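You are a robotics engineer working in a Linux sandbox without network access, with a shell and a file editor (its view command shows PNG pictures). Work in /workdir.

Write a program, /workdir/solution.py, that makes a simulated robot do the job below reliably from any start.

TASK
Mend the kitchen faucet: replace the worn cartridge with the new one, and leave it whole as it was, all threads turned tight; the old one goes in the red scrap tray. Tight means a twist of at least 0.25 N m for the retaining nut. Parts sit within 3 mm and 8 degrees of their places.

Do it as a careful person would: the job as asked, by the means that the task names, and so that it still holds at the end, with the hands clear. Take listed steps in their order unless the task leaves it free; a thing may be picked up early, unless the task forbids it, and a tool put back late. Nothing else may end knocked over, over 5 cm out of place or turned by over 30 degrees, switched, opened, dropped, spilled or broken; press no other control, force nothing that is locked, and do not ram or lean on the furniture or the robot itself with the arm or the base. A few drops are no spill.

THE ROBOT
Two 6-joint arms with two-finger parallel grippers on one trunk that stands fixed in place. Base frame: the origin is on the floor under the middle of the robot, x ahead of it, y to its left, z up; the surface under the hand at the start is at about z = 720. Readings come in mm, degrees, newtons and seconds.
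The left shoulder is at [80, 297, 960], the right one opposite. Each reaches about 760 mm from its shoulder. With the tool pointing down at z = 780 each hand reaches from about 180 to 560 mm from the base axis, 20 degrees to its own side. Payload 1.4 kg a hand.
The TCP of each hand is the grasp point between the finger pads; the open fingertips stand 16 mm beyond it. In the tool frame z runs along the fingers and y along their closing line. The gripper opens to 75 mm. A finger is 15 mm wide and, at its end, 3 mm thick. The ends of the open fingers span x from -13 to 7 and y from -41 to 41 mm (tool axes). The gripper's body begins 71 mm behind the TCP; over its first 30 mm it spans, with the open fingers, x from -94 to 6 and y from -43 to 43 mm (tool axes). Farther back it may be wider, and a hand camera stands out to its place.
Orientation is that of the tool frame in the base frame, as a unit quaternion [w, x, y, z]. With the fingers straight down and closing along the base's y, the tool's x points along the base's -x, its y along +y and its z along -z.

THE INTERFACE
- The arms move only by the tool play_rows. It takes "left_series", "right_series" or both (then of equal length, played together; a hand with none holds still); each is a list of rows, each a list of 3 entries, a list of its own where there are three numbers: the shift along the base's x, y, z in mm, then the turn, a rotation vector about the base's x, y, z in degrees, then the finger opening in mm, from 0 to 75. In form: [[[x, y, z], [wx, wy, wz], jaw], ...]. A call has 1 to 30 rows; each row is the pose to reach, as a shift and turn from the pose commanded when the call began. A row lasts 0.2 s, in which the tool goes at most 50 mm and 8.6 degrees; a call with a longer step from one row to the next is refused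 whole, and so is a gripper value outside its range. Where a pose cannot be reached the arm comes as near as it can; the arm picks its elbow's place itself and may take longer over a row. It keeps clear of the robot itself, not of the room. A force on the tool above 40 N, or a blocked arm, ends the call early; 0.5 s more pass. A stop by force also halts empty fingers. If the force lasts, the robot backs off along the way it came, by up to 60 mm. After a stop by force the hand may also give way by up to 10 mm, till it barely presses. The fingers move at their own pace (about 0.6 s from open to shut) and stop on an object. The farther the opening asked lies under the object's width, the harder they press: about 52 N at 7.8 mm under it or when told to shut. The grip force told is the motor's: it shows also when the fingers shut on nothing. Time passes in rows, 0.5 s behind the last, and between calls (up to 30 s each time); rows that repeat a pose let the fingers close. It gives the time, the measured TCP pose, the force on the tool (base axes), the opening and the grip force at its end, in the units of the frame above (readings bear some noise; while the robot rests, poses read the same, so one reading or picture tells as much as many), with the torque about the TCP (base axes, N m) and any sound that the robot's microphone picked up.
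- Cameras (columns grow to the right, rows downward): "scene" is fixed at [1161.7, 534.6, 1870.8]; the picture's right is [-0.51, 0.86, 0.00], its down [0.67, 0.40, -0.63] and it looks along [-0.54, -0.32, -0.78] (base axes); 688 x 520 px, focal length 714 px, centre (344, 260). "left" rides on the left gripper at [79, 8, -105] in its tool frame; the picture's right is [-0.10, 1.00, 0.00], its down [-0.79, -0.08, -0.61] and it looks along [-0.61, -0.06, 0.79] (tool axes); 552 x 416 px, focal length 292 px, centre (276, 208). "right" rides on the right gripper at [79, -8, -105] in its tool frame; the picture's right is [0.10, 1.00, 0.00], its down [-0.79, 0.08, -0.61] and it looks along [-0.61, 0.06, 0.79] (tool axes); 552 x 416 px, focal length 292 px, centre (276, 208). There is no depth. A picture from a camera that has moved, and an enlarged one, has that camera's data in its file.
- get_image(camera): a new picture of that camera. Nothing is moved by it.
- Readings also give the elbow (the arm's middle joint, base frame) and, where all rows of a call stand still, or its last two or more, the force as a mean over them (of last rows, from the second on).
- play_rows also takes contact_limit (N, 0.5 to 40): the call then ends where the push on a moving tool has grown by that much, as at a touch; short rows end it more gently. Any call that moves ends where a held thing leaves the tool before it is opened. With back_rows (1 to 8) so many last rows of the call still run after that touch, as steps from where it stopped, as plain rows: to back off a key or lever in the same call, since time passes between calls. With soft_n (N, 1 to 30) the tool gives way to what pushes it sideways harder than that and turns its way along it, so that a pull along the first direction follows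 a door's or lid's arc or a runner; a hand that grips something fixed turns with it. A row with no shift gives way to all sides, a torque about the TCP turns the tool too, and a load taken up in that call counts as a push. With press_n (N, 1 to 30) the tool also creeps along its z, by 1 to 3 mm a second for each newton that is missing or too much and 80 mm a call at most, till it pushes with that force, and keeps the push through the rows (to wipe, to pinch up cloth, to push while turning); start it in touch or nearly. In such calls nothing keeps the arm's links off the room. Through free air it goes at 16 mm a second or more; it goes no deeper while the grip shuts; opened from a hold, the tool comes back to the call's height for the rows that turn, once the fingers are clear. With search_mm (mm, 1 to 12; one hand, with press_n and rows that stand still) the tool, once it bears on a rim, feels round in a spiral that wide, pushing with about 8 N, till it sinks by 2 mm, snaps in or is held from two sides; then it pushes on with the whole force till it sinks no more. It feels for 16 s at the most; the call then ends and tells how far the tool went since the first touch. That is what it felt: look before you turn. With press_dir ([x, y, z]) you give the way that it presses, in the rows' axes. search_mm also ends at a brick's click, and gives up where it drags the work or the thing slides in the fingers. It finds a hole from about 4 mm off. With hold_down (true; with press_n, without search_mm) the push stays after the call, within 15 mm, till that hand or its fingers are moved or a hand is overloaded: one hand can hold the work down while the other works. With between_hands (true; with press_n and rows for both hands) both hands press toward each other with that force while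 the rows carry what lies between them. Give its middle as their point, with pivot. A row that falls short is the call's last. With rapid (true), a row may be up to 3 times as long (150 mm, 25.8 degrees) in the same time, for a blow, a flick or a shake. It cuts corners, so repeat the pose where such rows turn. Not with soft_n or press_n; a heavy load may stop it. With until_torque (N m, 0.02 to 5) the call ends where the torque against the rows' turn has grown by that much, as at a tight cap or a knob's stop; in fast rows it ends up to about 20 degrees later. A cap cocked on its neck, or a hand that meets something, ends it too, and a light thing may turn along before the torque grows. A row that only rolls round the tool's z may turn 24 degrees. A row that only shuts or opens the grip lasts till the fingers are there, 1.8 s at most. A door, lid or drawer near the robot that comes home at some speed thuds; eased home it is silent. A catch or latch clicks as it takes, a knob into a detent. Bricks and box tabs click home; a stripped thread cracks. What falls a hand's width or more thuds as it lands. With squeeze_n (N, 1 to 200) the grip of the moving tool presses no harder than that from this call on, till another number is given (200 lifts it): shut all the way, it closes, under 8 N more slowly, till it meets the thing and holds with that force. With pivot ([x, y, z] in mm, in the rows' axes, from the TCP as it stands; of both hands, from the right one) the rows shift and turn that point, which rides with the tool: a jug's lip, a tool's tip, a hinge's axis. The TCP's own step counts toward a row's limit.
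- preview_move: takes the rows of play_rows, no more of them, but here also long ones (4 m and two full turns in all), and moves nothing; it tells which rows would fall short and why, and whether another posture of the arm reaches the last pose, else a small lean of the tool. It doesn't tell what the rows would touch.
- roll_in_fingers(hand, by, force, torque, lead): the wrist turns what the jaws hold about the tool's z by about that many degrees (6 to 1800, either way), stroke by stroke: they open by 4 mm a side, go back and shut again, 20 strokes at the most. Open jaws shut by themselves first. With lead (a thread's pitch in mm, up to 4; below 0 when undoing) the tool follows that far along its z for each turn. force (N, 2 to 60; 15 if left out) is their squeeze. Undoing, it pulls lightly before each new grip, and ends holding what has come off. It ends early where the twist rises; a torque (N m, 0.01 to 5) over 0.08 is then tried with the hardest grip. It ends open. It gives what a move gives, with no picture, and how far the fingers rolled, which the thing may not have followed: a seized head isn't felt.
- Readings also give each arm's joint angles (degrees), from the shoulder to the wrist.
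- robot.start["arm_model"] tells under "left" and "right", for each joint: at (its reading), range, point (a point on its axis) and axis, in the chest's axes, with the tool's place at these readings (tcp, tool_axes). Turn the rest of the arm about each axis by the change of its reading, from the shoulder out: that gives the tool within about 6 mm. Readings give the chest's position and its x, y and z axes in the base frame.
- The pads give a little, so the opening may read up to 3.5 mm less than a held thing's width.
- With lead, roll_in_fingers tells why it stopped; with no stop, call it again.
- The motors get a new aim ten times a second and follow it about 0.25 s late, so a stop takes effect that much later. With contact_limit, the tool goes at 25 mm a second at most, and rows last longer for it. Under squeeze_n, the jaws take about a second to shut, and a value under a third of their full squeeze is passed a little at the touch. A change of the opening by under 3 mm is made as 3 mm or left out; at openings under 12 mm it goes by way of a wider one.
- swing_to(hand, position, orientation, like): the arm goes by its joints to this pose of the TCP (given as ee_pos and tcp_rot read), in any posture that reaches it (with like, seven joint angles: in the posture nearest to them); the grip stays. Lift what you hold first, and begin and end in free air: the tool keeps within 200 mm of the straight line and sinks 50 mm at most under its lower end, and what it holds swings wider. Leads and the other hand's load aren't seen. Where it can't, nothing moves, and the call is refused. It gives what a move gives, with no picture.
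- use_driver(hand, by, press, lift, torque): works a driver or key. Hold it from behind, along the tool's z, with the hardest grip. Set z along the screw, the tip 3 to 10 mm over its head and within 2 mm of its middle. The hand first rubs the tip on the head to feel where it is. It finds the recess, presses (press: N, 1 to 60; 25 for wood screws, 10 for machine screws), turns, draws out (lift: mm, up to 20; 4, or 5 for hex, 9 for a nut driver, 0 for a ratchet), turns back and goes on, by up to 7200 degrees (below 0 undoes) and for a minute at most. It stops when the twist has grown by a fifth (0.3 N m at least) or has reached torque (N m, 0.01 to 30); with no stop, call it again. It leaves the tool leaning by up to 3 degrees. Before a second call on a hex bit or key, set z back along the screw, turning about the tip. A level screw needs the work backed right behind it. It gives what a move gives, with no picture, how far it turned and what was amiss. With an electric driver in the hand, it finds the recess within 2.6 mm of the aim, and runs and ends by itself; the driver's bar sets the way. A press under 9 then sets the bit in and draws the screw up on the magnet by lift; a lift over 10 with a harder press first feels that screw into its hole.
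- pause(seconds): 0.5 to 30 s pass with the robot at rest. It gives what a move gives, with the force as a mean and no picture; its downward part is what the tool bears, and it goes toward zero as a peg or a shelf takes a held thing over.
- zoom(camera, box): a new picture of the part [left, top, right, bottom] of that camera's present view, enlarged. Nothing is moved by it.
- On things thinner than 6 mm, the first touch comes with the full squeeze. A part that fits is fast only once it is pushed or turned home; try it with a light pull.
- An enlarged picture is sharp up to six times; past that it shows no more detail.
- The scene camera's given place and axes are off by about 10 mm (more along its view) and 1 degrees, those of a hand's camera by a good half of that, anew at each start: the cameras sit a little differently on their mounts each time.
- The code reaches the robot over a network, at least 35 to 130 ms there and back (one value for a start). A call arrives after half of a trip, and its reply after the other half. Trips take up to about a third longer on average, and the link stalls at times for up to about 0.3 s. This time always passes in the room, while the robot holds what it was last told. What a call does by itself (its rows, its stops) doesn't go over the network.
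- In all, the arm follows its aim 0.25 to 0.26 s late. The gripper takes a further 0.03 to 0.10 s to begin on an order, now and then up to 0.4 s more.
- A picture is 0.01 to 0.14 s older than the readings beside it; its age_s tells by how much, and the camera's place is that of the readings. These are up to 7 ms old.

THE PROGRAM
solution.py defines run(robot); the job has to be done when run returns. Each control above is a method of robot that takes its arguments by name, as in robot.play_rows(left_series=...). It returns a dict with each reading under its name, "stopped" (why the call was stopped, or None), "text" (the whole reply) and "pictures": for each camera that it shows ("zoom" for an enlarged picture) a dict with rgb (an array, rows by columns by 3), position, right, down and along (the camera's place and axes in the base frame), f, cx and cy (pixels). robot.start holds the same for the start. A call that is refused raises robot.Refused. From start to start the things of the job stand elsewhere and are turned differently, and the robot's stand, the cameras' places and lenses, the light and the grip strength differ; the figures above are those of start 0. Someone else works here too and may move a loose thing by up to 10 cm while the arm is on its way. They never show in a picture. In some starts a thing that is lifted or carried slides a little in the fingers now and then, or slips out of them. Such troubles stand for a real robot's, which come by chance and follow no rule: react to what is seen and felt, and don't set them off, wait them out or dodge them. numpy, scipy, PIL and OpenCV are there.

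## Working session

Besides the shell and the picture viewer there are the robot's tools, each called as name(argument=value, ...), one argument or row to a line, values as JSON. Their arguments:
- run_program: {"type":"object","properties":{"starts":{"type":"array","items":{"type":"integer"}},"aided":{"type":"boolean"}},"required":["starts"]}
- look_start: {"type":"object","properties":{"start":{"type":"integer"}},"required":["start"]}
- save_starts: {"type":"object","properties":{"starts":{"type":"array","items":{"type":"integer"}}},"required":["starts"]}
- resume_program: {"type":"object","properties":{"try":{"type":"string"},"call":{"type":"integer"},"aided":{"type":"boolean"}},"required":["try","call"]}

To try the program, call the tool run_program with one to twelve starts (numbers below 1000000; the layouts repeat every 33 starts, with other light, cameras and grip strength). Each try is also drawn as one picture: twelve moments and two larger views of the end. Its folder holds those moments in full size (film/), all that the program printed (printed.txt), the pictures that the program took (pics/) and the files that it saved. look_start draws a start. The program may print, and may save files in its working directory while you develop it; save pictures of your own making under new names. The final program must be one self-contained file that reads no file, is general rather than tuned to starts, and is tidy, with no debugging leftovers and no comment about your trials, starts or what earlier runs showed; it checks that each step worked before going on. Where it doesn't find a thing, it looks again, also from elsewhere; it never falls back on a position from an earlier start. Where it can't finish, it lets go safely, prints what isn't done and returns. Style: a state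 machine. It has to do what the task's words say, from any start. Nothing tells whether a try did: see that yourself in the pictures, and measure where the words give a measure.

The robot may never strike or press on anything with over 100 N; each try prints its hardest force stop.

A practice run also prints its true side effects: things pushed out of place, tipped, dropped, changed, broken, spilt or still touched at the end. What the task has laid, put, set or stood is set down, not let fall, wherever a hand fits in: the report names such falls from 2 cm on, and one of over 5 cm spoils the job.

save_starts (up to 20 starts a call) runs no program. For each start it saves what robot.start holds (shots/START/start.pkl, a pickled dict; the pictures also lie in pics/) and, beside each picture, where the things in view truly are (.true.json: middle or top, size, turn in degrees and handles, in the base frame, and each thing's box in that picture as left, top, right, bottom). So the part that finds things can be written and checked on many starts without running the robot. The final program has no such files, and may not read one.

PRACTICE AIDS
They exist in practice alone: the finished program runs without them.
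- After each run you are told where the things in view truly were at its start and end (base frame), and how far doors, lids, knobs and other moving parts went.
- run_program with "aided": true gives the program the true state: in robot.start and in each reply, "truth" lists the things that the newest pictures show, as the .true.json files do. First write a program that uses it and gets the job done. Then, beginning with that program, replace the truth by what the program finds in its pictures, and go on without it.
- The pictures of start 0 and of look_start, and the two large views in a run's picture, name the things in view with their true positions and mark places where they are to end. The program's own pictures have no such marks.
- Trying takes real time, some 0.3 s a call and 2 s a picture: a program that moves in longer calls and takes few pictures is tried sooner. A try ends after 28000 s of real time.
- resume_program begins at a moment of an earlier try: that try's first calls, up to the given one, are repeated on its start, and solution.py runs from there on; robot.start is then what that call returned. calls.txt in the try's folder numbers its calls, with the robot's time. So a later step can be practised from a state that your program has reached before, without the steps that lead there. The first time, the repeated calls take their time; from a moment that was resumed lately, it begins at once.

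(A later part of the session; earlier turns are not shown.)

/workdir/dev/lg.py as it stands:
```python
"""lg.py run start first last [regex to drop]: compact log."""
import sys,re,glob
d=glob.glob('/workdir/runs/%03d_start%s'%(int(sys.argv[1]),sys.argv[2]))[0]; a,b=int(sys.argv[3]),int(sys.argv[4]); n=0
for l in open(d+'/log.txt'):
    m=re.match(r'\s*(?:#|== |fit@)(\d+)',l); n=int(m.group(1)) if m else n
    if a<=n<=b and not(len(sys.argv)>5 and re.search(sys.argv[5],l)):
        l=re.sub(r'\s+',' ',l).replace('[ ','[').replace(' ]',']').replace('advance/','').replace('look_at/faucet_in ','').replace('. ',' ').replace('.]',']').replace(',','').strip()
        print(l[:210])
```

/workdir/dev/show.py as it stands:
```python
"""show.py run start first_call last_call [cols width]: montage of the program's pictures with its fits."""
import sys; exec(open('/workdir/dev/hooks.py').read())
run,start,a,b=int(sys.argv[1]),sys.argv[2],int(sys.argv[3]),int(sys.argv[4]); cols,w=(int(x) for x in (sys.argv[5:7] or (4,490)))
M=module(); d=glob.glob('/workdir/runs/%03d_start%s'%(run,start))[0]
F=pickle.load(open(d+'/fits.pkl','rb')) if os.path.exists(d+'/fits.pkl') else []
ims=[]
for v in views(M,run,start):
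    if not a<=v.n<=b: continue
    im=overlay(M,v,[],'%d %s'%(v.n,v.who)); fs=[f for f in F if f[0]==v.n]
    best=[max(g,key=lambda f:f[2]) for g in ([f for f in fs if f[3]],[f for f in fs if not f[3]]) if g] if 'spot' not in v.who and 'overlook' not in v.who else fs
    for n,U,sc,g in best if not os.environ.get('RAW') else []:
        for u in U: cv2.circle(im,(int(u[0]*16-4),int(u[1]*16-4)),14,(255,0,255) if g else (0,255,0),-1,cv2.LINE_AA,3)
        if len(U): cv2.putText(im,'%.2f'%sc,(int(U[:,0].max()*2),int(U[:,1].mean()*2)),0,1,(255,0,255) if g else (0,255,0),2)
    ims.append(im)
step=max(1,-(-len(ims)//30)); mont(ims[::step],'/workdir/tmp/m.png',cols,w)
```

```bash
cd /workdir; ls -l --time-style=full-iso runs/025_start0/job_* | awk '{print $7,$9}' | sed 's/runs.*job_//' | cut -c1-8,19-40 | awk 'NR%4==1' | tr '\n' ' '; ls -l --time-style=full-iso runs/025_start*/film.png runs/025_start11/job_* | awk '{print $7,$9}'; echo; python dev/lg.py 25 0 195 360 'group|let_go|regrip|grip/grip' | cut -c1-150
```

```text
13:02:27 0000_001.pkl 13:04:44 0025_005.pkl 13:06:39 0042_009.pkl 13:07:33 0053_013.pkl 13:08:21 0062_017.pkl 13:09:45 0080_021.pkl 13:19:42 0151_025.pkl 13:20:35 0162_029.pkl 13:21:31 0178_033.pkl 13:22:03 0191_037.pkl 13:22:55 0205_041.pkl 13:24:02 0223_045.pkl 13:24:28 0229_049.pkl 13:25:41 0248_053.pkl 13:26:11 0258_057.pkl 13:36:52 0330_061.pkl 13:37:29 0340_065.pkl 13:38:57 0354_069.pkl 00:00:00.000000000 runs/025_start0/film.png
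00:00:00.000000000 runs/025_start11/film.png
13:02:28.477866664 runs/025_start11/job_0000_001.pkl
13:02:32.765877728 runs/025_start11/job_0001_002.pkl
13:03:54.374880504 runs/025_start11/job_0017_003.pkl

fit@195 find/spot [-151.27 -155.17 1.73] [-2.8 -0.3 -0.4] score 0.75 n 134
#196 398s scrap p [-150.2 -154.6 117.1] [-71.9 17 0.3] e [1.3 -0.2 2] F [-0.1 -0.5 0.2] Mz 0.0 gap 22.7
fit@197 scrap/see [-155.21 -156.02 1] [-2.4 -0.3 0.1] score 0.67 n 97
#198 399s scrap p [-154.3 -154.8 112.5] [-72.3 17 0.3] e [1.1 0.5 2.4] F [-0.3 -0.5 -0.6] Mz -0.01 gap 22.7
fit@199 set_down/see_held [-154.33 -155.48 58.39] [36.8 -0.2 -0.4] score 0.64 n 226
#200 402s scrap/set_down p [-155.3 -154.8 67.7] [-72.3 16.9 0.3] e [0.1 0.5 -0.4] F [-1.2 0.9 0.7] Mz 0.03 gap 22.7
#201 406s set_down/press p [-155.4 -155 59.7] [-72.3 16.9 0.3] e [0.1 0.2 -8.4] F [-0.8 0.7 5.1] Mz -0.03 gap 22.7
== 201 RELEASE worn cartridge [cpu 44]
#204 410s release p [-159.9 -140.7 112.7] [-71.9 17.3 0] e [0.7 -0.8 0.4] F [0.8 -1.7 0.3] Mz 0.05 gap 43.7
== 204 CHECK worn cartridge [cpu 44]
fit@205 check/see [-153.07 -155.46 6.13] [38.3 0.7 -0.5] score 0.82 n 288
== 205 NEXT_STEP worn cartridge [cpu 45]
== 205 TAKE new cartridge [cpu 45]
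#206 414s take p [-54.4 127.9 112.5] [-101.8 11.9 0.1] e [-0.6 -0 3.2] F [-1.0 0.1 1.0] Mz 0.02 gap 43.7
fit@207 take/see [-58.79 115.03 -0.72] [-76.6 -0.1 -0.5] score 0.83 n 255
#208 418s take p [-56 116.8 58.3] [-106.9 12.1 -0.2] e [1.7 -0.2 1.3] F [-0.3 0.8 0.4] Mz -0.02 gap 43.7
fit@209 take/see [-59.95 113.06 -0.67] [-79.1 -0.1 -0.3] score 0.69 n 257
#210 419s take/settle p [-58 113.1 56.4] [-109.1 12.2 -0.3] e [1.2 -1.4 2.4] F [-0.2 0.4 0.1] Mz 0.01 gap 43.7
#211 420s take/settle p [-58.5 113.9 54.5] [-109.1 12.2 -0.3] e [0.7 -0.6 0.5] F [-0.7 -0.7 0.4] Mz 0.05 gap 43.7
== 212 LIFT new cartridge [cpu 46]
#213 423s lift p [-59.8 113.5 75] [-109.4 12.2 -0.5] e [-0.5 -1 -4.1] F [0.3 -0.2 -0.5] Mz 0.02 gap 22.6
fit@214 lift/see_held [-61.33 113.12 19.62] [-79.2 0.3 -0.5] score 0.63 n 196
== 214 MOUNT new cartridge [cpu 46]
#215 430s mount p [-0.8 -0.2 158.1] [59.5 12.1 -0.1] e [-0.4 0.2 1.3] F [0.0 1.0 -0.9] Mz -0.03 gap 22.6
fit@216 mount/see_held [-0.62 1.26 103.78] [91 0.4 0.1] score 0.72 n 194
#217 432s mount/settle p [-1.1 0.7 154] [58.7 12.3 0.2] e [-0.6 1.3 0.1] F [0.0 0.2 0.2] Mz 0.04 gap 22.6
#218 433s mount p [-2.8 -3.4 146.6] [58.2 18 0.4] e [-0.5 -0.1 -2] F [0.7 -1.0 0.0] Mz -0.06 gap 22.6
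fit@219 mount/see_held [0.35 2.32 90.33] [89.7 -5.1 -2.8] score 0.69 n 196
#220 435s mount/settle p [-2.7 -3.8 146.4] [58.6 18.2 0.4] e [-0.4 -0.5 -2.1] F [1.5 -1.2 -0.8] Mz -0.02 gap 22.6
#221 436s mount/settle p [-2.2 -3.1 147.9] [58.7 18.3 0.4] e [0.1 0.2 -0.6] F [0.9 0.7 -1.0] Mz 0.0 gap 22.6
#222 442s mount/press p [-1.2 0.8 117] [58.9 12.9 0] e [0.3 1 -32.1] F [0.3 0.2 -0.2] Mz -0.01 gap 22.6
fit@223 mount/see_held [-0.2 0.52 62.78] [90 -0.5 -0.5] score 0.65 n 145
== 223 PUSH_HOME new cartridge [cpu 47]
#224 449s push_home/press p [-0.2 -1.3 114.8] [59.2 12.2 -0.2] e [0.2 -0.9 -0.2] F [-0.8 1.0 4.1] Mz 0.04 gap 22.6
fit@225 push_home/see_held [0.37 0.09 59.75] [90.5 0.3 -0.1] score 0.69 n 144
== 225 RELEASE new cartridge [cpu 48]
#228 454s release p [-7.1 -10.5 166.3] [58.4 12.4 0.1] e [-0.5 -0.5 -2.9] F [0.7 0.1 -1.4] Mz -0.01 gap 43.6
== 228 CHECK new cartridge [cpu 48]
fit@229 check/see [0.58 0.28 59.57] [87.6 0 -0.2] score 0.77 n 212
== 229 NEXT_STEP new cartridge [cpu 49]
== 229 TAKE nylon ring [cpu 49]
#230 458s take p [-136.2 57.8 74.8] [30.5 12.5 0.4] e [0.9 0.9 -0.1] F [0.1 -0.4 0.7] Mz 0.01 gap 58.6
fit@231 take/see [-125.67 63.89 0.65] [130.2 -0.3 0.4] score 0.95 n 192
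#232 461s take p [-128.4 63.7 23.9] [30.2 11.9 -0] e [-1.3 0.7 1.3] F [-1.0 0.0 0.7] Mz 0.03 gap 58.6
fit@233 take/see [-126.6 63.89 0.83] [130.2 -0.2 0.2] score 0.92 n 191
#234 462s take/settle p [-129.4 64.6 20.8] [30.2 11.9 -0] e [-1.8 1.4 1] F [0.1 -0.4 0.7] Mz 0.02 gap 58.6
#235 463s take/settle p [-128.7 63.4 19.2] [30.1 11.7 0.1] e [-1.1 0.2 -0.6] F [-1.0 0.9 0.8] Mz -0.01 gap 58.6
#236 464s take/settle p [-126.7 63.4 19.2] [30.2 12 -0] e [0.9 0.2 -0.6] F [-0.9 -0.4 0.4] Mz 0.01 gap 58.6
== 237 LIFT nylon ring [cpu 49]
#238 468s lift p [-127 62.5 43.5] [30 11.6 0.1] e [0.6 -0.6 -1.3] F [0.3 -0.7 -0.7] Mz -0.01 gap 37.2
fit@239 lift/see_held [-127.09 63.07 25.22] [130 -0.4 0.3] score 0.87 n 154
== 239 MOUNT nylon ring [cpu 50]
#240 471s mount p [2.8 1.1 172.4] [-19.5 12.1 0.1] e [2.8 0.8 1] F [0.4 -1.0 0.5] Mz 0.0 gap 37.2
fit@241 mount/see_held [2.28 3.07 155.07] [80.7 -0.6 0] score 0.75 n 154
#242 473s mount/settle p [0.6 1.4 167.4] [-19.9 12.1 0] e [0.7 1.2 -0.9] F [-0.6 0.2 -0.5] Mz 0.02 gap 37.2
#243 474s mount/settle p [0.8 0.5 167.5] [-20 12.1 -0.1] e [0.8 0.3 -0.8] F [-1.4 0.6 0.0] Mz 0.0 gap 37.2
#244 476s mount p [-5.5 1.8 136.7] [-20.3 17.8 -0.1] e [-1.3 0 -1.6] F [1.2 -0.7 -0.5] Mz -0.03 gap 37.2
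fit@245 mount/see_held [-2.92 -0.18 117.47] [79.7 1.1 -6.1] score 0.81 n 125
#246 478s mount/settle p [-4.6 0.8 137.3] [-20.1 17.9 -0.1] e [-0.3 -0.9 -1.1] F [-0.1 -0.4 -0.3] Mz 0.02 gap 37.2
#247 484s mount/press p [-0.7 0.2 110.5] [-20.1 12.2 0.1] e [0.1 -0.3 -28.1] F [1.1 -0.1 5.5] Mz 0.0 gap 37.2
fit@248 mount/see_held [0.58 -1.2 92.9] [79.8 -0.1 -0.5] score 0.83 n 89
== 248 PUSH_HOME nylon ring [cpu 51]
== 248 RELEASE nylon ring [cpu 51]
#251 489s release p [-10.4 2.1 163.2] [-20.2 11.9 -0] e [0.7 -1.4 -2.4] F [-0.3 -1.1 -0.5] Mz -0.01 gap 59.2
== 251 CHECK nylon ring [cpu 51]
fit@252 check/see [0.29 -1.21 93.36] [79.8 0.4 -0.5] score 0.86 n 129
== 252 NEXT_STEP nylon ring [cpu 52]
== 252 TAKE nut [cpu 52]
#253 493s take p [-142.7 144.6 77.9] [-10.3 16 0.2] e [0.3 -2 -0.3] F [0.1 0.4 0.7] Mz 0.0 gap 69.2
fit@254 take/see [-125.95 145.19 1.24] [-10.8 0.3 0.1] score 0.73 n 285
#255 496s take p [-129.6 146.1 26.8] [-10.7 15.9 0.4] e [-0.9 0.4 -0.2] F [0.6 -0.1 0.4] Mz 0.01 gap 69.2
fit@256 take/see [-126.4 145.4 1.34] [-10.5 0 0.1] score 0.67 n 285
#257 498s take/settle p [-129.4 145.9 24] [-10.7 16.1 0.2] e [-1 0.2 -0.2] F [-0.2 0.2 0.8] Mz 0.03 gap 69.2
== 258 LIFT nut [cpu 53]
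#259 501s lift p [-130.8 145 48.4] [-10.7 16 -0] e [-2.4 -0.8 -0.8] F [-0.4 -0.5 -1.7] Mz 0.02 gap 48.4
fit@260 lift/see_held [-127.91 144.77 26.47] [-10.4 -0.1 0.1] score 0.69 n 250
== 260 MOUNT nut [cpu 53]
#261 504s mount p [-3.6 -0.8 175] [-20.6 16.3 -0.2] e [-0.6 -2.1 -0.4] F [0.4 -0.2 -0.6] Mz -0.01 gap 48.4
fit@262 mount/see_held [-1.03 -3.83 153.12] [-21.3 -0.5 -0.4] score 0.65 n 250
#263 506s mount/settle p [-3.7 0.2 174] [-20.3 16.1 0] e [-0.3 -1.2 1.2] F [1.0 -0.3 -1.2] Mz -0.01 gap 48.4
#264 507s mount/settle p [-4.3 1.4 172.1] [-19.6 15.8 -0.1] e [-0.8 -0 -0.7] F [-2.1 0.9 -0.8] Mz 0.0 gap 48.4
#265 510s mount p [-8.8 5.4 127.1] [-19.2 21.3 -0.3] e [-0.7 2.4 -3.3] F [1.4 -0.6 -0.8] Mz -0.01 gap 48.4
fit@266 mount/see_held [-2.51 1.61 104.04] [-19.5 -5.6 -0.3] score 0.61 n 234
#267 512s mount/settle p [-7.8 4.9 126.4] [-19 21.4 -0.2] e [0.2 2.1 -3.7] F [2.5 -1.2 -1.0] Mz 0.03 gap 48.4
#268 513s mount/settle p [-7.8 4 130.3] [-19.6 21.8 0.3] e [0.1 1.1 0.3] F [0.7 -0.4 -2.2] Mz -0.04 gap 48.4
#269 519s mount/press p [-1 1.8 108.6] [-19.4 16.5 0.3] e [2.9 0.3 -22] F [0.1 -1.2 3.8] Mz -0.01 gap 48.4
fit@270 mount/see_held [2.6 0.79 87.66] [-19.1 -0.7 0.2] score 0.63 n 213
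== 270 PUSH_HOME nut [cpu 56]
== 270 TIGHTEN nut [cpu 56]
#277 536s tighten p [-0.3 0.1 106.5] [-78.5 12.4 -0] e [-0.2 -1.1 2.3] F [-2.1 0.4 1.8] Mz 0.0 gap 49.2
#283 553s tighten p [-0.3 1.2 105.8] [-78.6 12.4 0.1] e [-0.1 -0 1.6] F [-1.3 0.4 2.1] Mz 0.04 gap 48.9
#289 570s tighten p [-1.1 0.4 105.8] [-78.4 12.4 -0] e [-0.9 -0.8 1.6] F [0.6 -0.5 3.2] Mz 0.04 gap 48.3
#295 586s tighten p [-0.9 0.4 106.7] [-78.1 12.9 0.1] e [-0.7 -0.8 2.5] F [0.7 0.1 3.1] Mz 0.03 gap 48.4
#301 603s tighten p [-0.4 0.8 106.5] [-78.2 12.5 -0.1] e [-0.2 -0.4 2.3] F [-1.3 -0.3 3.8] Mz 0.04 gap 48.4
#307 620s tighten p [-0.1 -0.1 106.4] [-78.4 12.8 -0.1] e [0.1 -1.3 2.2] F [-1.8 0.8 2.5] Mz 0.04 gap 48.4
#313 636s tighten p [-1.3 0.7 105.7] [-78.4 12.5 -0.1] e [-1.1 -0.5 1.4] F [-1.5 0.7 1.4] Mz 0.02 gap 48.4
#319 653s tighten p [-0.5 1.4 105.8] [-78.4 12.4 -0] e [-0.3 0.2 1.6] F [2.4 -0.4 5.6] Mz 0.03 gap 48.4
#325 670s tighten p [-1.6 1.7 106.7] [-78.1 11.9 -0.1] e [-1.4 0.5 2.4] F [2.0 -0.1 4.2] Mz 0.06 gap 48.4
#330 680s tighten p [-1.7 -1.3 106.9] [25 11.8 -0.1] e [-3.5 -1.4 2.9] F [0.2 0.6 0.9] Mz -0.02 gap 48.5 stopped in row 7 (left hand): the torque grew
== 330 RELEASE nut [cpu 56]
#333 684s release p [-12.8 -4.6 158.5] [24.7 11.7 0.1] e [-0.7 1.4 -2.2] F [0.7 0.8 -0.8] Mz -0.04 gap 69.5
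== 333 CHECK nut [cpu 56]
fit@334 check/see [-0.28 0.15 81.33] [25.9 0 -0.1] score 0.72 n 261
== 334 NEXT_STEP nut [cpu 58]
== 334 TAKE limit ring [cpu 58]
#335 689s take p [17.7 153.1 73.6] [-19.9 16.1 0.7] e [-0 0.7 1.7] F [-0.1 0.7 0.7] Mz -0.03 gap 57.5
fit@336 take/see [33.53 146.44 -1.01] [89.9 -0.1 0.2] score 0.86 n 193
#337 692s take p [30.3 146.9 20.7] [-20.3 15.6 -0] e [-0.6 -0.5 -0.2] F [-1.4 0.4 -0.4] Mz -0.01 gap 57.5
fit@338 take/see [32.54 144.2 -0.66] [89.9 0 0] score 0.81 n 190
#339 694s take/settle p [31 144.8 18.6] [-20.4 15.7 -0] e [0.3 -0.1 0.2] F [-1.4 -0.3 0.6] Mz -0.04 gap 57.5
== 340 LIFT limit ring [cpu 59]
#341 697s lift p [30.1 144.3 40.7] [-20.4 15.9 -0.1] e [-0.4 -0.6 -2.8] F [0.0 -0.1 -0.6] Mz -0.01 gap 36.2
fit@342 lift/see_held [30.89 143.55 21.25] [89.8 0.2 -0.1] score 0.76 n 157
== 342 MOUNT limit ring [cpu 59]
#343 700s mount p [-2.4 -1.1 172.6] [-20.8 16.2 -0.1] e [-1.1 -1.7 -0.4] F [-0.4 0.2 0.7] Mz -0.03 gap 36.2
fit@344 mount/see_held [-0.74 -3.24 152.52] [89.4 -0.1 -0.5] score 0.76 n 157
#345 702s mount/settle p [-3.2 0 169.1] [-20.2 15.7 0] e [-0.9 -1 -1.9] F [0.5 -1.0 0.2] Mz 0.01 gap 36.2
#346 704s mount/settle p [-1 0.7 171.1] [-20 16.1 0] e [1.3 -0.3 0.1] F [-2.5 0.2 -0.2] Mz 0.0 gap 36.2
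#347 706s mount p [-6.7 1.9 140.5] [-20.1 21.4 -0.1] e [-0.1 -0.8 -0.1] F [1.6 -0.7 -0.3] Mz 0.0 gap 36.2
fit@348 mount/see_held [-1.4 1.49 119.15] [90.1 2.1 -5.2] score 0.78 n 126
#349 708s mount/settle p [-5.7 3 141.1] [-20.1 21.8 -0.1] e [1 0.4 0.4] F [0.9 -0.8 -0.3] Mz -0.02 gap 36.2
#350 714s mount/press p [-1.1 0.6 124.5] [-20.1 16.1 0.1] e [1.7 -0.6 -16.6] F [0.7 0.2 3.9] Mz 0.0 gap 36.2
fit@351 mount/see_held [1.36 -0.79 104.47] [90.3 0.4 -0.5] score 0.81 n 73
== 351 PUSH_HOME limit ring [cpu 62]
== 351 RELEASE limit ring [cpu 62]
#354 719s release p [-14.6 4.9 177.9] [-20.2 16.5 0] e [2.4 -0.9 0.1] F [0.4 0.2 0.0] Mz -0.02 gap 58.2
== 354 CHECK limit ring [cpu 62]
fit@355 check/see [1.51 -0.71 104.51] [90.3 0.7 -1] score 0.91 n 102
!! TROUBLE Trouble('the limit ring is not in its place')
```

```bash
cd /workdir; python dev/lg.py 25 11 0 50 'group' | cut -c1-120 | tail -32; python dev/show.py 25 11 18 45 4 470
```

```text
== 0 PARK_RIGHT_ARM [cpu 0]
== 1 CALIBRATE [cpu 0]
#2 6s calibrate/find_faucet p [398.2 139.7 250.5] [-10.2 4 -0.1] e [-1.8 -0.3 0.5] F [-1.6 1.1 -0.9] Mz 0.02 gap 75.0
#4 8s calibrate/calibrate p [-135.6 70.1 187.2] [-24.7 34.7 0.1] e [-0.3 1.3 -1.8] F [1.2 -1.3 -0.1] Mz 0.01 gap 75.0
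#6 12s calibrate/calibrate p [-5.1 151.6 189.7] [-85.7 34.7 -0.1] e [0.1 0.3 0.9] F [-1.7 0.1 -0.8] Mz 0.0 gap 75.0
#8 16s calibrate/calibrate p [-146 -31.4 190.5] [13.3 35.3 0.1] e [-0.4 -0.1 1.7] F [-0.4 0.0 0.0] Mz -0.07 gap 75.0
#10 22s calibrate/calibrate p [-67.8 34.3 191.8] [-125.4 -14.9 -0.3] e [-0.1 -0.8 -1.4] F [1.2 -1.8 -0.9] Mz 0.0 gap 75.
#12 26s calibrate/calibrate p [-58.4 137.3 187.7] [-65.8 34.8 0.1] e [-0.5 1 -1.5] F [1.3 0.4 0.3] Mz -0.02 gap 75.0
#14 30s calibrate/calibrate p [-95.3 -117.5 201] [14.2 24.9 0.1] e [-0.8 -2.6 0.8] F [-0.6 0.7 0.2] Mz -0.02 gap 75.0
#16 34s calibrate/calibrate p [-69.8 48.2 189.3] [74.4 -14.5 0.4] e [-0.6 1.5 -1.2] F [2.6 -0.6 0.1] Mz -0.07 gap 75.0
== 17 SURVEY [cpu 12]
#18 46s survey/overlook p [-137.6 135.5 201.5] [-15.9 -0.4 -0] e [2.5 -0.7 0.8] F [0.2 0.8 -1.0] Mz 0.0 gap 75.0
#20 48s survey/overlook p [-30.1 151.7 212.3] [-10.8 19.6 0.1] e [-1.1 -0.5 1.3] F [-1.3 0.7 -0.5] Mz -0.02 gap 75.0
#22 51s survey/overlook p [-66.9 -8.7 220] [-31 30.1 -0.1] e [1.5 -1.2 0.2] F [1.5 -0.7 0.3] Mz -0.01 gap 75.0
#24 53s survey/overlook p [-160.9 -83.6 191.9] [-45.3 10.3 -0] e [0.5 -1.3 1.6] F [-1.1 0.4 -0.1] Mz -0.01 gap 75.0
fit@19 survey/spot [-115.15 215.81 0.1] [-170.7 0.1 -0] score 0.08 n 300
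fit@21 survey/spot [-22.63 -144.72 0.22] [-150 0 0] score 0.60 n 71
fit@21 survey/spot [151.53 219.92 0.5] [-90.2 -0 -0] score 0.17 n 221
fit@21 survey/spot [194.04 220.06 0.23] [-90.1 -0.1 -0] score 0.42 n 120
fit@23 survey/spot [-20.49 -150.82 -0.34] [-68 0 -0.1] score 0.65 n 262
fit@25 survey/spot [-21.53 -151.58 0.24] [-59.8 -0 -0.1] score 0.67 n 259
#26 63s find/overlook p [-68 37.8 191.9] [-25.7 10.1 0.2] e [-0.3 0.4 1.6] F [-0.4 -0.4 -0.9] Mz 0.02 gap 75.0
#28 65s find/overlook p [-139.3 136 197.9] [-16.2 0.2 -0] e [0.8 -0.1 -2.9] F [1.7 -1.3 0.4] Mz 0.0 gap 75.0
#30 67s find/overlook p [-28.8 152.3 212.6] [-10.8 20 0.1] e [0.2 0.1 1.5] F [-2.5 -0.5 -0.1] Mz 0.01 gap 75.0
#32 70s find/overlook p [-68.5 -4.8 220] [-31 29.5 -0.2] e [-0.2 2.7 0.3] F [-0.2 -0.1 -0.1] Mz 0.01 gap 75.0
#34 72s find/overlook p [-161.2 -80.8 191.5] [-45.3 10.5 -0.2] e [0.2 1.5 1.1] F [-0.6 0.6 -0.6] Mz 0.01 gap 75.0
#36 74s find/overlook p [-90.5 38.2 186.8] [-85.5 0 0] e [0.1 -1.4 -1.7] F [0.6 1.7 -0.1] Mz 0.0 gap 75.0
#38 77s find/overlook p [-108.2 165.2 199.2] [-76.5 -0.2 -0.3] e [-2.2 2.5 -1.6] F [0.8 -0.8 -0.8] Mz 0.01 gap 75.0
#40 79s find/overlook p [-29 222 195.5] [-70.4 19.8 0.3] e [1.8 1.5 -1] F [-1.5 -1.3 -0.7] Mz 0.01 gap 75.0
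#42 83s find/overlook p [-113.3 -75.3 215.6] [18.8 30.3 -0.3] e [-0.8 -1.8 0.6] F [-0.8 1.8 -1.4] Mz -0.03 gap 75.0
#44 88s find/overlook p [-182.3 -73.3 186.5] [-104.8 0.1 -0.1] e [-0.1 -0.7 -2] F [1.3 -0.6 0.1] Mz 0.0 gap 75.0
!! TROUBLE Trouble('the scrap tray is nowhere to be seen')
```

View /workdir/tmp/m.png

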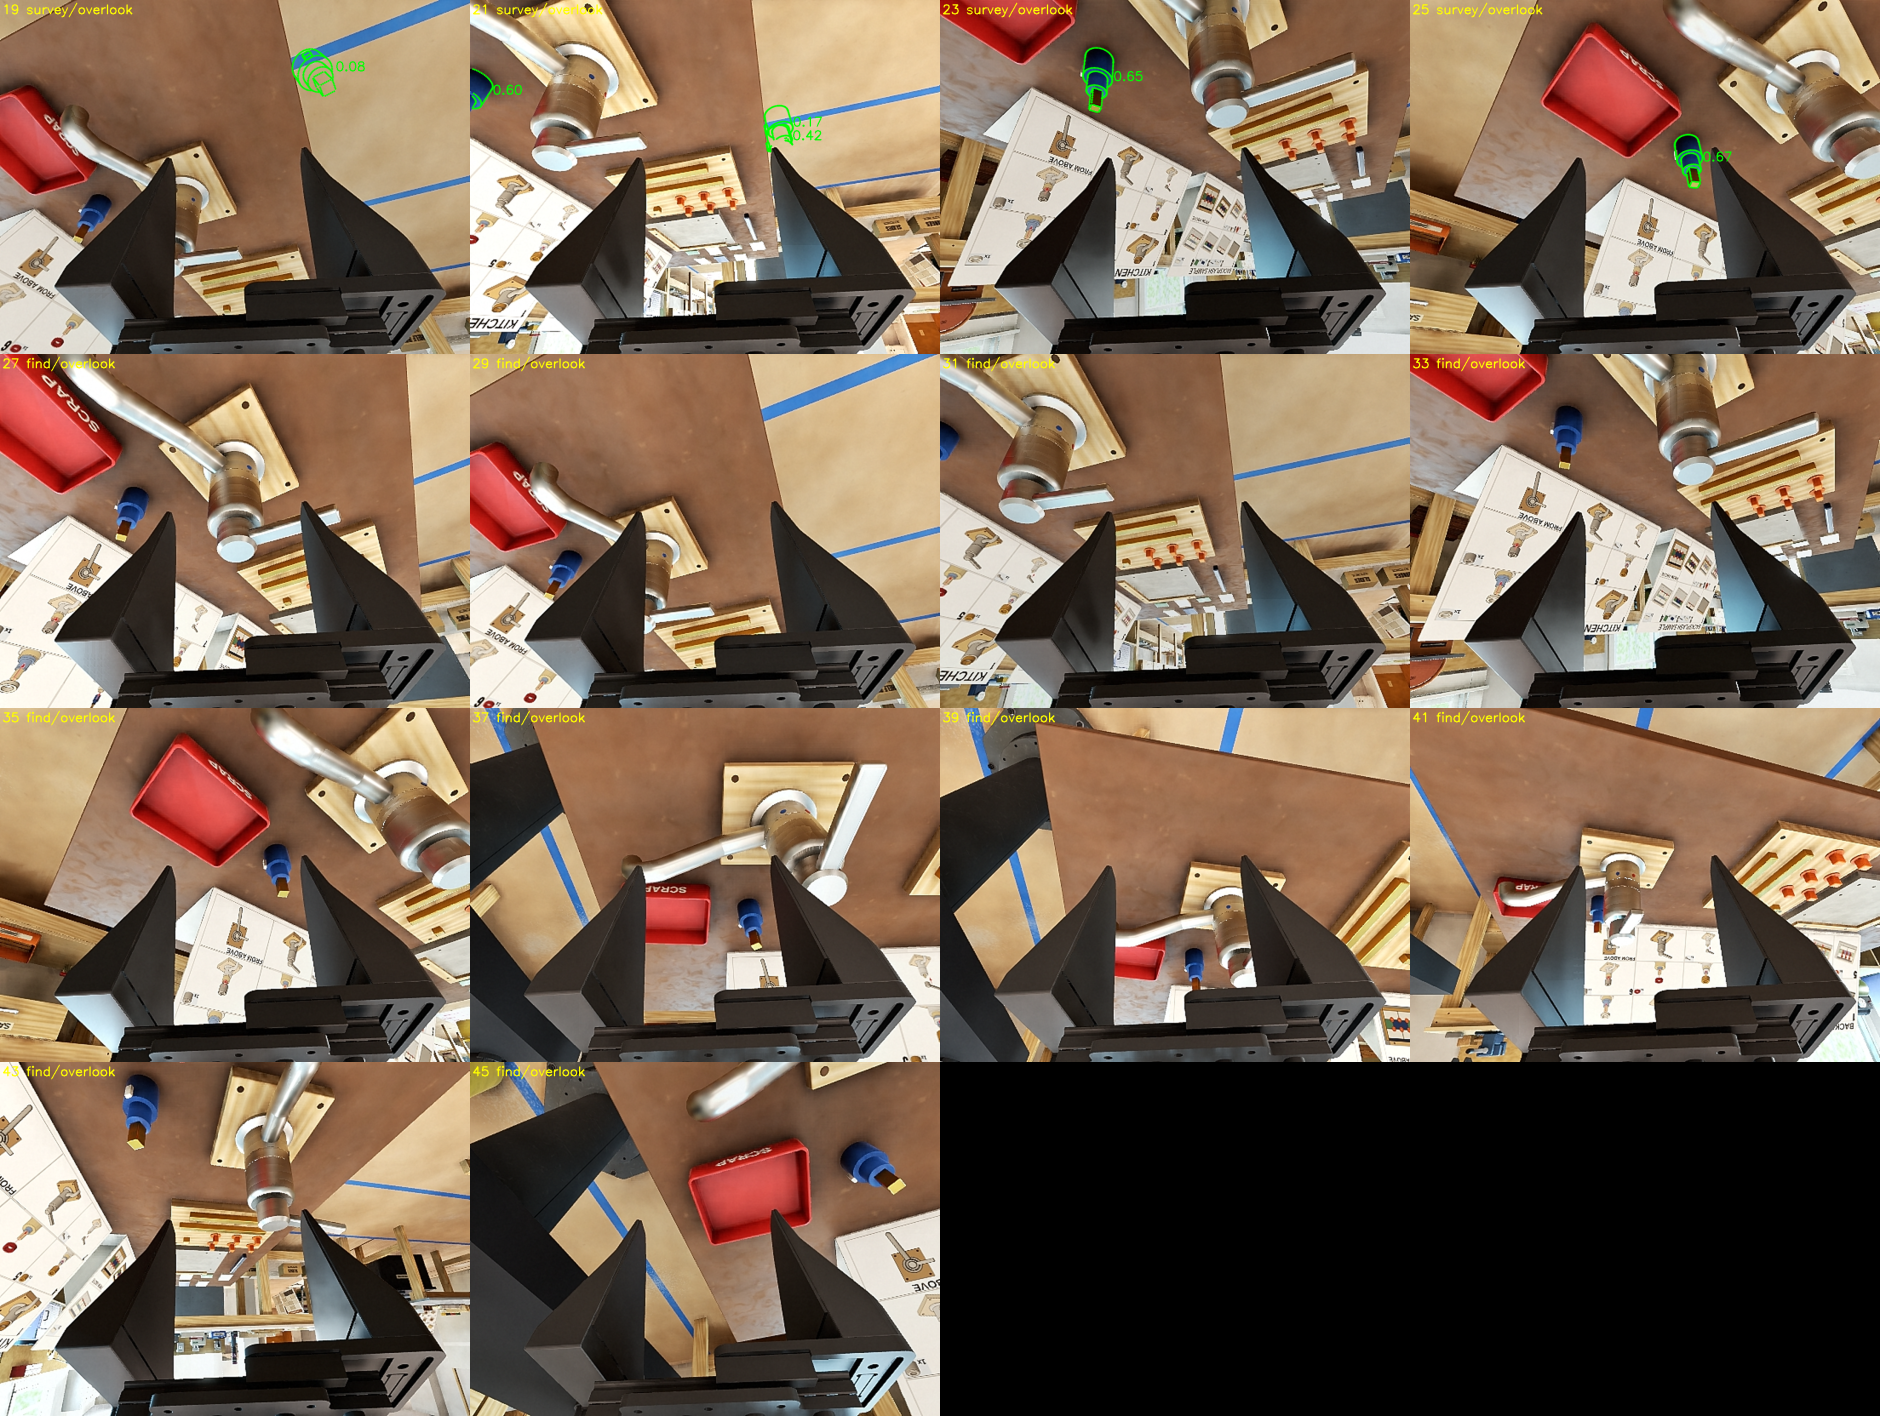

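```bash
cd /workdir; wc -l src/*.py dev/*; cat src/a_geometry.py src/b_model.py src/c_arm.py
```

```text
    118 src/a_geometry.py
    136 src/b_model.py
    129 src/c_arm.py
    172 src/d_view.py
    162 src/e_track.py
    119 src/f_parts.py
    236 src/g_scene.py
     82 src/h_plan.py
    234 src/i_job.py
      0 dev/__pycache__
    121 dev/ba.py
     36 dev/base0.py
     33 dev/calib_try.py
     39 dev/dims.py
      6 dev/ed.py
     82 dev/ex.py
     18 dev/geo.py
     91 dev/hooks.py
     30 dev/ins.py
     23 dev/kin.py
      1 dev/last.sh
      8 dev/lg.py
     13 dev/mont.py
     15 dev/show.py
     10 dev/sol.sh
     23 dev/vis0.py
   1937 total
"""Replaces the worn cartridge of the kitchen faucet, with the left arm and its camera.

Places are given in the faucet's frame: the origin lies on the table under the faucet's axis,
and the axes are those of the robot's base. Units are mm, degrees, N and N m.
A pose is a 4 x 4 matrix; a part's own frame has its origin in the middle of its underside.
"""
from enum import Enum
from itertools import product

import cv2
import numpy as np
from numpy.linalg import inv, norm
from scipy import ndimage
from scipy.optimize import least_squares
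from scipy.spatial.transform import Rotation

UP = np.array([0.0, 0.0, 1.0])
FINGERS_DOWN = np.diag([-1.0, 1.0, -1.0])
FINGERTIP = np.array([5.3, 0.0, 16.0])
PAD = np.array([1.0, 0.0, 11.0])
WIDE_OPEN = 75.0
BOARD_TOP = 18.0
BOARD_HOLES = np.array([[x, y, BOARD_TOP] for x in (-58, 58) for y in (-48, 48)])


class Trouble(Exception):
    """A step did not work."""


class Slipped(Trouble):
    """The held part has left the fingers."""


# ---------------------------------------------------------------- geometry

def turn(vector):
    return Rotation.from_rotvec(vector, degrees=True).as_matrix()


def turn_vector(rotation):
    return Rotation.from_matrix(rotation).as_rotvec(degrees=True)


def pose(position=(0, 0, 0), rotation=None):
    result = np.eye(4)
    result[:3, 3] = position
    if rotation is not None:
        result[:3, :3] = rotation
    return result


def upright(position, yaw=0.0):
    return pose(position, turn([0, 0, yaw]))


def shifted(frame, shift):
    return pose(shift) @ frame


def apply(frame, points):
    return np.asarray(points, float) @ frame[:3, :3].T + frame[:3, 3]


def unit(vectors):
    return vectors / norm(vectors, axis=-1, keepdims=True)


def heading(vector):
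    return np.degrees(np.arctan2(vector[1], vector[0]))


def along(angle):
    """Level unit vectors with these headings."""
    angle = np.radians(angle)
    return np.stack([np.cos(angle), np.sin(angle), 0 * angle], -1)


def wrapped(angle, period=360.0):
    return (angle + period / 2) % period - period / 2


def tilt_of(frame):
    return np.degrees(np.arccos(np.clip(frame[2, 2], -1, 1)))


def hand_pose(position, yaw, pitch, roll=0.0):
    """The tool pointing down, its fingers leaning toward the heading yaw by pitch."""
    rotation = Rotation.from_euler("ZYX", [yaw, -pitch, roll], degrees=True).as_matrix()
    return pose(position, rotation @ FINGERS_DOWN)


def hand_angles(tool):
    return Rotation.from_matrix(tool[..., :3, :3] @ FINGERS_DOWN).as_euler("ZYX", degrees=True) * [1, -1, 1]


def between(start, end, shift, twist):
    """Poses on the straight way to the end, at most so many mm and degrees apart."""
    line, vector = end[:3, 3] - start[:3, 3], turn_vector(end[:3, :3] @ start[:3, :3].T)
    count = int(max(norm(line) / shift, norm(vector) / twist)) + 1
    return [pose(start[:3, 3] + line * share, turn(vector * share) @ start[:3, :3])
            for share in np.arange(1, count + 1) / count]


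def as_rows(start, poses, opening):
    return [[(goal[:3, 3] - start[:3, 3]).tolist(), turn_vector(goal[:3, :3] @ start[:3, :3].T).tolist(),
             float(opening)] for goal in poses]


def tool_reading(reply, side="left"):
    w, x, y, z = reply[side + "_tcp_rot"]
    return pose(reply[side + "_ee_pos"], Rotation.from_quat([x, y, z, w]).as_matrix())


def camera_reading(picture):
    axes = np.array([picture["right"], picture["down"], picture["along"]], float).T
    return pose(picture["position"], Rotation.from_matrix(axes).as_matrix())


# ---------------------------------------------------------------- the arm's model

class ArmModel:
    """Kinematics of the left arm, and how its true pose differs from the one that is read.

    The unknowns are the faucet's place, each joint's offset and its sag under gravity, and the
    camera's seat on the hand. They are fitted to sightings of known points of the faucet.
    """

    JOINTS = [0, 1, 3, 4, 5, 6]
    MASSES = np.array([0, 0, 1.25, 0.95, 0.4, 0.45, 0.25])
    SPREAD = np.r_[300, 300, 20, [2.0] * 6, [0.3] * 6, [5.0] * 3, [0.5] * 3]
    BACKLASH = 0.15
    LEAST_ELBOW = 21.0

    def __init__(self, start):
        model = start["arm_model"]["left"]
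        chest = np.array(start["chest position"])
        self.zero = np.array(model["at"])[self.JOINTS]
        self.points = np.array(model["point"])[self.JOINTS] + chest
        self.axes = unit(np.array(model["axis"], float)[self.JOINTS])
        self.cross = np.cross(np.eye(3), self.axes[:, None])
        self.tool = pose(np.array(model["tcp"]) + chest,
                         Rotation.from_matrix(np.array(model["tool_axes"]).T).as_matrix())
        self.low, self.high = (np.array(model["range"], float)[self.JOINTS] + [2, -2]).T
        self.low[2] = self.LEAST_ELBOW
        self.picture = start["pictures"]["left"]
        self.read_mount = inv(tool_reading(start)) @ camera_reading(self.picture)
        self.guess = np.r_[0, 0, 720, np.zeros(18)]
        self.fitted = self.guess.copy()
        self.local = np.eye(4)

    @property
    def shoulder(self):
        return self.points[0] - self.fitted[:3]

    def chain(self, joints):
        """Tool poses, joint points and joint axes for rows of joint angles, in the base frame."""
        angles = np.radians(joints - self.zero)[:, :, None, None]
        turns = np.eye(3) + np.sin(angles) * self.cross + (1 - np.cos(angles)) * (self.cross @ self.cross)
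        link = np.tile(np.eye(4), (len(joints), 1, 1))
        step, points, axes = link.copy(), [], []
        for i, (point, axis) in enumerate(zip(self.points, self.axes)):
            points.append(link[:, :3, :3] @ point + link[:, :3, 3])
            axes.append(link[:, :3, :3] @ axis)
            step[:, :3, :3], step[:, :3, 3] = turns[:, i], point - turns[:, i] @ point
            link = link @ step
        return link @ self.tool, np.stack(points, 1), np.stack(axes, 1)

    def true_tools(self, joints, fitted=None):
        fitted = self.fitted if fitted is None else fitted
        tools, points, axes = self.chain(joints)
        lumps = np.concatenate([points, tools[:, None, :3, 3]], 1)
        masses = np.triu(np.tile(self.MASSES, (6, 1)), 1)
        moments = masses @ lumps - masses.sum(1)[:, None] * points
        torques = (axes * np.cross(moments, -9.81e-3 * UP)).sum(2)
        return self.local @ pose(-fitted[:3]) @ self.chain(joints + fitted[3:9] + fitted[9:15] * torques)[0]

    def corrected(self, joints, reading):
        """The true tool pose that goes with a read one."""
        return (self.true_tools(joints[None]) @ inv(self.chain(joints[None])[0]))[0] @ reading

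    def mount(self, fitted=None):
        fitted = self.fitted if fitted is None else fitted
        return shifted(self.read_mount, fitted[15:18]) @ pose(rotation=turn(fitted[18:21]))

    def solve(self, goals):
        """Joint angles that bring the tool nearest to each goal, and by how many mm they miss."""
        goals = np.asarray(goals)
        bearing = heading((goals[:, :3, 3] - self.shoulder).T)
        joints = np.tile([0.0, 40, 90, 30, 90, 0], (len(goals), 1))
        joints[:, 0] = -bearing
        joints[:, 5] = wrapped(heading(-goals[:, :3, 1].T) + 90 - bearing)
        for _ in range(40):
            joints = np.clip(joints, self.low, self.high)
            tools = self.true_tools(joints)
            twist = np.radians(turn_vector(goals[:, :3, :3] @ tools[:, :3, :3].transpose(0, 2, 1)))
            error = np.c_[goals[:, :3, 3] - tools[:, :3, 3], 200 * twist]
            read, points, axes = self.chain(joints)
            slopes = np.concatenate([np.cross(axes, read[:, None, :3, 3] - points), 200 * axes], 2)
            pull = (slopes @ error[..., None])[..., 0]
            slopes[(joints <= self.low) & (pull < 0) | (joints >= self.high) & (pull > 0)] = 0
            normal = slopes @ slopes.transpose(0, 2, 1) + np.eye(6)
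            step = np.degrees(np.linalg.solve(normal, slopes @ error[..., None]))[..., 0]
            if abs(step).max() < 0.002:
                break
            joints += step / np.maximum(1, abs(step).max(1, keepdims=True) / 20)
        return np.clip(joints, self.low, self.high), norm(error, axis=1)

    def ease(self, goals):
        """How far each pose keeps from the end of the arm's reach and roll, in degrees."""
        joints, miss = self.solve(goals)
        room = np.minimum(joints - self.low, self.high - joints).min(1)
        return np.where(miss < 0.5, room, -miss - 1)

    def viewpoints(self, target, distances, yaws, pitches):
        """Tool poses within easy reach, high over everything, whose camera sees the target."""
        poses, mount, bearing = [], self.mount(), heading(target - self.shoulder)
        for distance, yaw, pitch, side in product(distances, yaws, pitches, (0, -0.3, 0.3)):
            hand = hand_pose([0, 0, 0], bearing + yaw, pitch)
            poses.append(shifted(hand, target - apply(hand @ mount, distance * unit(np.array([side, -0.28, 1])))))
        poses = np.array(poses)
        return poses[(poses[:, 2, 3] > 185) & ((poses @ mount)[:, 1, 3] > -160) & (self.ease(poses) > 6)]

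    def misses(self, view, points, pixels, joints, fitted):
        """For rows of joint angles, how far the points would be seen from their pixels, in radians."""
        offset = inv(self.chain(view.joints[None])[0][0]) @ view.reading
        cameras = self.true_tools(joints, fitted) @ offset @ self.mount(fitted)
        seen = (points - cameras[:, None, :3, 3]) @ cameras[:, :3, :3]
        return (seen[..., :2] / seen[..., 2:] - (pixels - view.centre) / view.focal).reshape(len(joints), -1)

    def fit(self, sightings, tips=None):
        """Fits the unknowns to sightings, each a view, known points, and their pixels in the view.

        tips gives the fingertips' places in the tool's frame and their bearings from the camera.
        """
        whiteners = []
        for view, points, pixels in sightings:
            loose = view.joints + np.r_[np.zeros((1, 6)), self.BACKLASH * np.eye(6)]
            spread = self.misses(view, points, pixels, loose, self.fitted)
            spread = spread[1:] - spread[0]
            whiteners.append(inv(np.linalg.cholesky(spread.T @ spread + 4e-4 ** 2 * np.eye(pixels.size))))

        def residuals(fitted):
            seen = [whiten @ self.misses(*sighting, sighting[0].joints[None], fitted)[0]
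                    for whiten, sighting in zip(whiteners, sightings)]
            if tips:
                points = apply(inv(self.mount(fitted)), tips[0])
                seen.append((points[:, :2] / points[:, 2:] - tips[1]).ravel() / 7e-4)
            return np.concatenate(seen + [(fitted - self.guess) / self.SPREAD])

        rough = least_squares(residuals, self.fitted, x_scale=self.SPREAD, max_nfev=10)
        self.fitted = least_squares(residuals, rough.x, x_scale=self.SPREAD, max_nfev=10,
                                    loss="soft_l1", f_scale=3).x


# ---------------------------------------------------------------- moving the arm

class Arm:
    """Moves the left hand to true poses in the faucet's frame and takes its pictures."""

    def __init__(self, robot):
        self.robot = robot
        self.model = ArmModel(robot.start)
        self.reply = robot.start
        self.command = tool_reading(self.reply)
        self.opening = WIDE_OPEN
        self.holding = False

    @property
    def joints(self):
        return np.array(self.reply["left_joint angles"])[ArmModel.JOINTS]

    @property
    def tool(self):
        return self.model.corrected(self.joints, tool_reading(self.reply))

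    @property
    def aim(self):
        """The true pose that is commanded now; the soft arm rests a little off it."""
        return self.model.corrected(self.joints, self.command)

    @property
    def gap(self):
        return self.reply["left_finger_gap"]

    @property
    def force(self):
        return np.array(self.reply["left_ft_force"])

    def play(self, poses, **options):
        """Plays read poses as rows. Returns whether they ran to their end."""
        for first in range(0, len(poses), 30):
            batch = poses[first:first + 30]
            self.reply = self.robot.play_rows(left_series=as_rows(self.command, batch, self.opening), **options)
            self.command, reading = batch[-1], tool_reading(self.reply)
            short = "out of reach" in self.reply["text"]
            if self.reply["stopped"]:
                self.command = reading
            elif "press_n" in options:
                self.command = shifted(self.command, UP * ((reading - self.command)[2, 3] - 2 - options["press_n"] / 3))
            if self.holding and self.gap < self.holding:
                self.holding = False
                raise Slipped("a part slipped out of the fingers")
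            if short:
                raise Trouble("the arm cannot get where it should")
            if self.reply["stopped"]:
                return False
        return True

    def follow(self, goals, **options):
        """Goes through true poses, one a row."""
        joints, miss = self.model.solve(goals)
        if miss[-1] > 3:
            raise Trouble("a place is out of reach")
        poses = [self.command]
        for goal in self.model.chain(joints)[0]:
            poses += between(poses[-1], goal, 49, 8.5)
        return self.play(poses[1:], **options)

    def move(self, *goals, step=35.0, twist=7.5, **options):
        """Goes straight to each goal in turn, by at most step mm and twist degrees a row."""
        rows, last = [], self.aim
        for goal in goals:
            shift, angles = goal[:3, 3] - last[:3, 3], hand_angles(last)
            change = hand_angles(goal) - angles
            count = int(max(norm(shift) / step, norm(change) / twist)) + 1
            rows += [hand_pose(last[:3, 3] + shift * share, *(angles + change * share))
                     for share in np.arange(1, count + 1) / count]
            last = goal
        return self.follow(rows + [last], **options)

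    def allow_for_lag(self, share):
        """Takes a share of the tool's lag as lasting, so that the next moves make up for it."""
        lag = tool_reading(self.reply) @ inv(self.command)
        place = self.command[:3, 3] + share * (apply(lag, self.command[:3, 3]) - self.command[:3, 3])
        self.command = pose(place, turn(share * turn_vector(lag[:3, :3])) @ self.command[:3, :3])

    def travel(self, goal, height):
        """Goes to a goal by way of a height that is clear of everything."""
        over = [shifted(end, UP * max(0.0, height - end[2, 3])) for end in (self.aim, goal)]
        if not self.move(*over, goal):
            raise Trouble("the hand met something on its way")
        self.allow_for_lag(0.4)

    def nudge(self, shift, **options):
        return self.move(shifted(self.aim, shift), **options)

    def settle(self, goal, within, tries=3):
        """Creeps up to a goal in free air."""
        for _ in range(tries):
            if norm((goal - self.tool)[:3, 3]) < within:
                break
            if norm((goal - self.aim)[:3, 3]) < within + 1:
                self.allow_for_lag(0.6)
            if not self.move(goal, step=5):
                raise Trouble("the hand met something")

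    def press(self, goals, force):
        """Goes through the poses while the tool sinks as far as a push of this force takes it."""
        level = UP * (self.aim - goals[0])[2, 3]
        return self.follow(shifted(np.array(goals), level), press_n=force, press_dir=[0, 0, -1])

    def grip(self, opening):
        self.opening, self.holding = opening, False
        self.play([self.command] * 4)

    def look(self, around=None, radius=45.0):
        """A picture from the hand; with points given, enlarged to show radius mm around them."""
        if around is None:
            picture = self.robot.get_image(camera="left")["pictures"]["left"]
        else:
            whole = self.model.picture
            size = np.array(whole["rgb"].shape[1::-1])
            seen = apply(inv(self.tool @ self.model.mount()), np.atleast_2d(around))
            pixels = seen[:, :2] / seen[:, 2:] * whole["f"] + [whole["cx"], whole["cy"]]
            margin = radius * whole["f"] / seen[:, 2:]
            low, high = (pixels - margin).min(0), (pixels + margin).max(0)
            extent = size * np.clip(((high - low) / size).max(), 1 / 6, 1)
            corner = np.clip((low + high - extent) / 2, 0, size - extent)
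            box = np.r_[corner, corner + extent].astype(int).tolist()
            picture = self.robot.zoom(camera="left", box=box)["pictures"]["zoom"]
        return View(picture, self.model, self.joints, self.gap)

wc: dev/__pycache__: Is a directory
```

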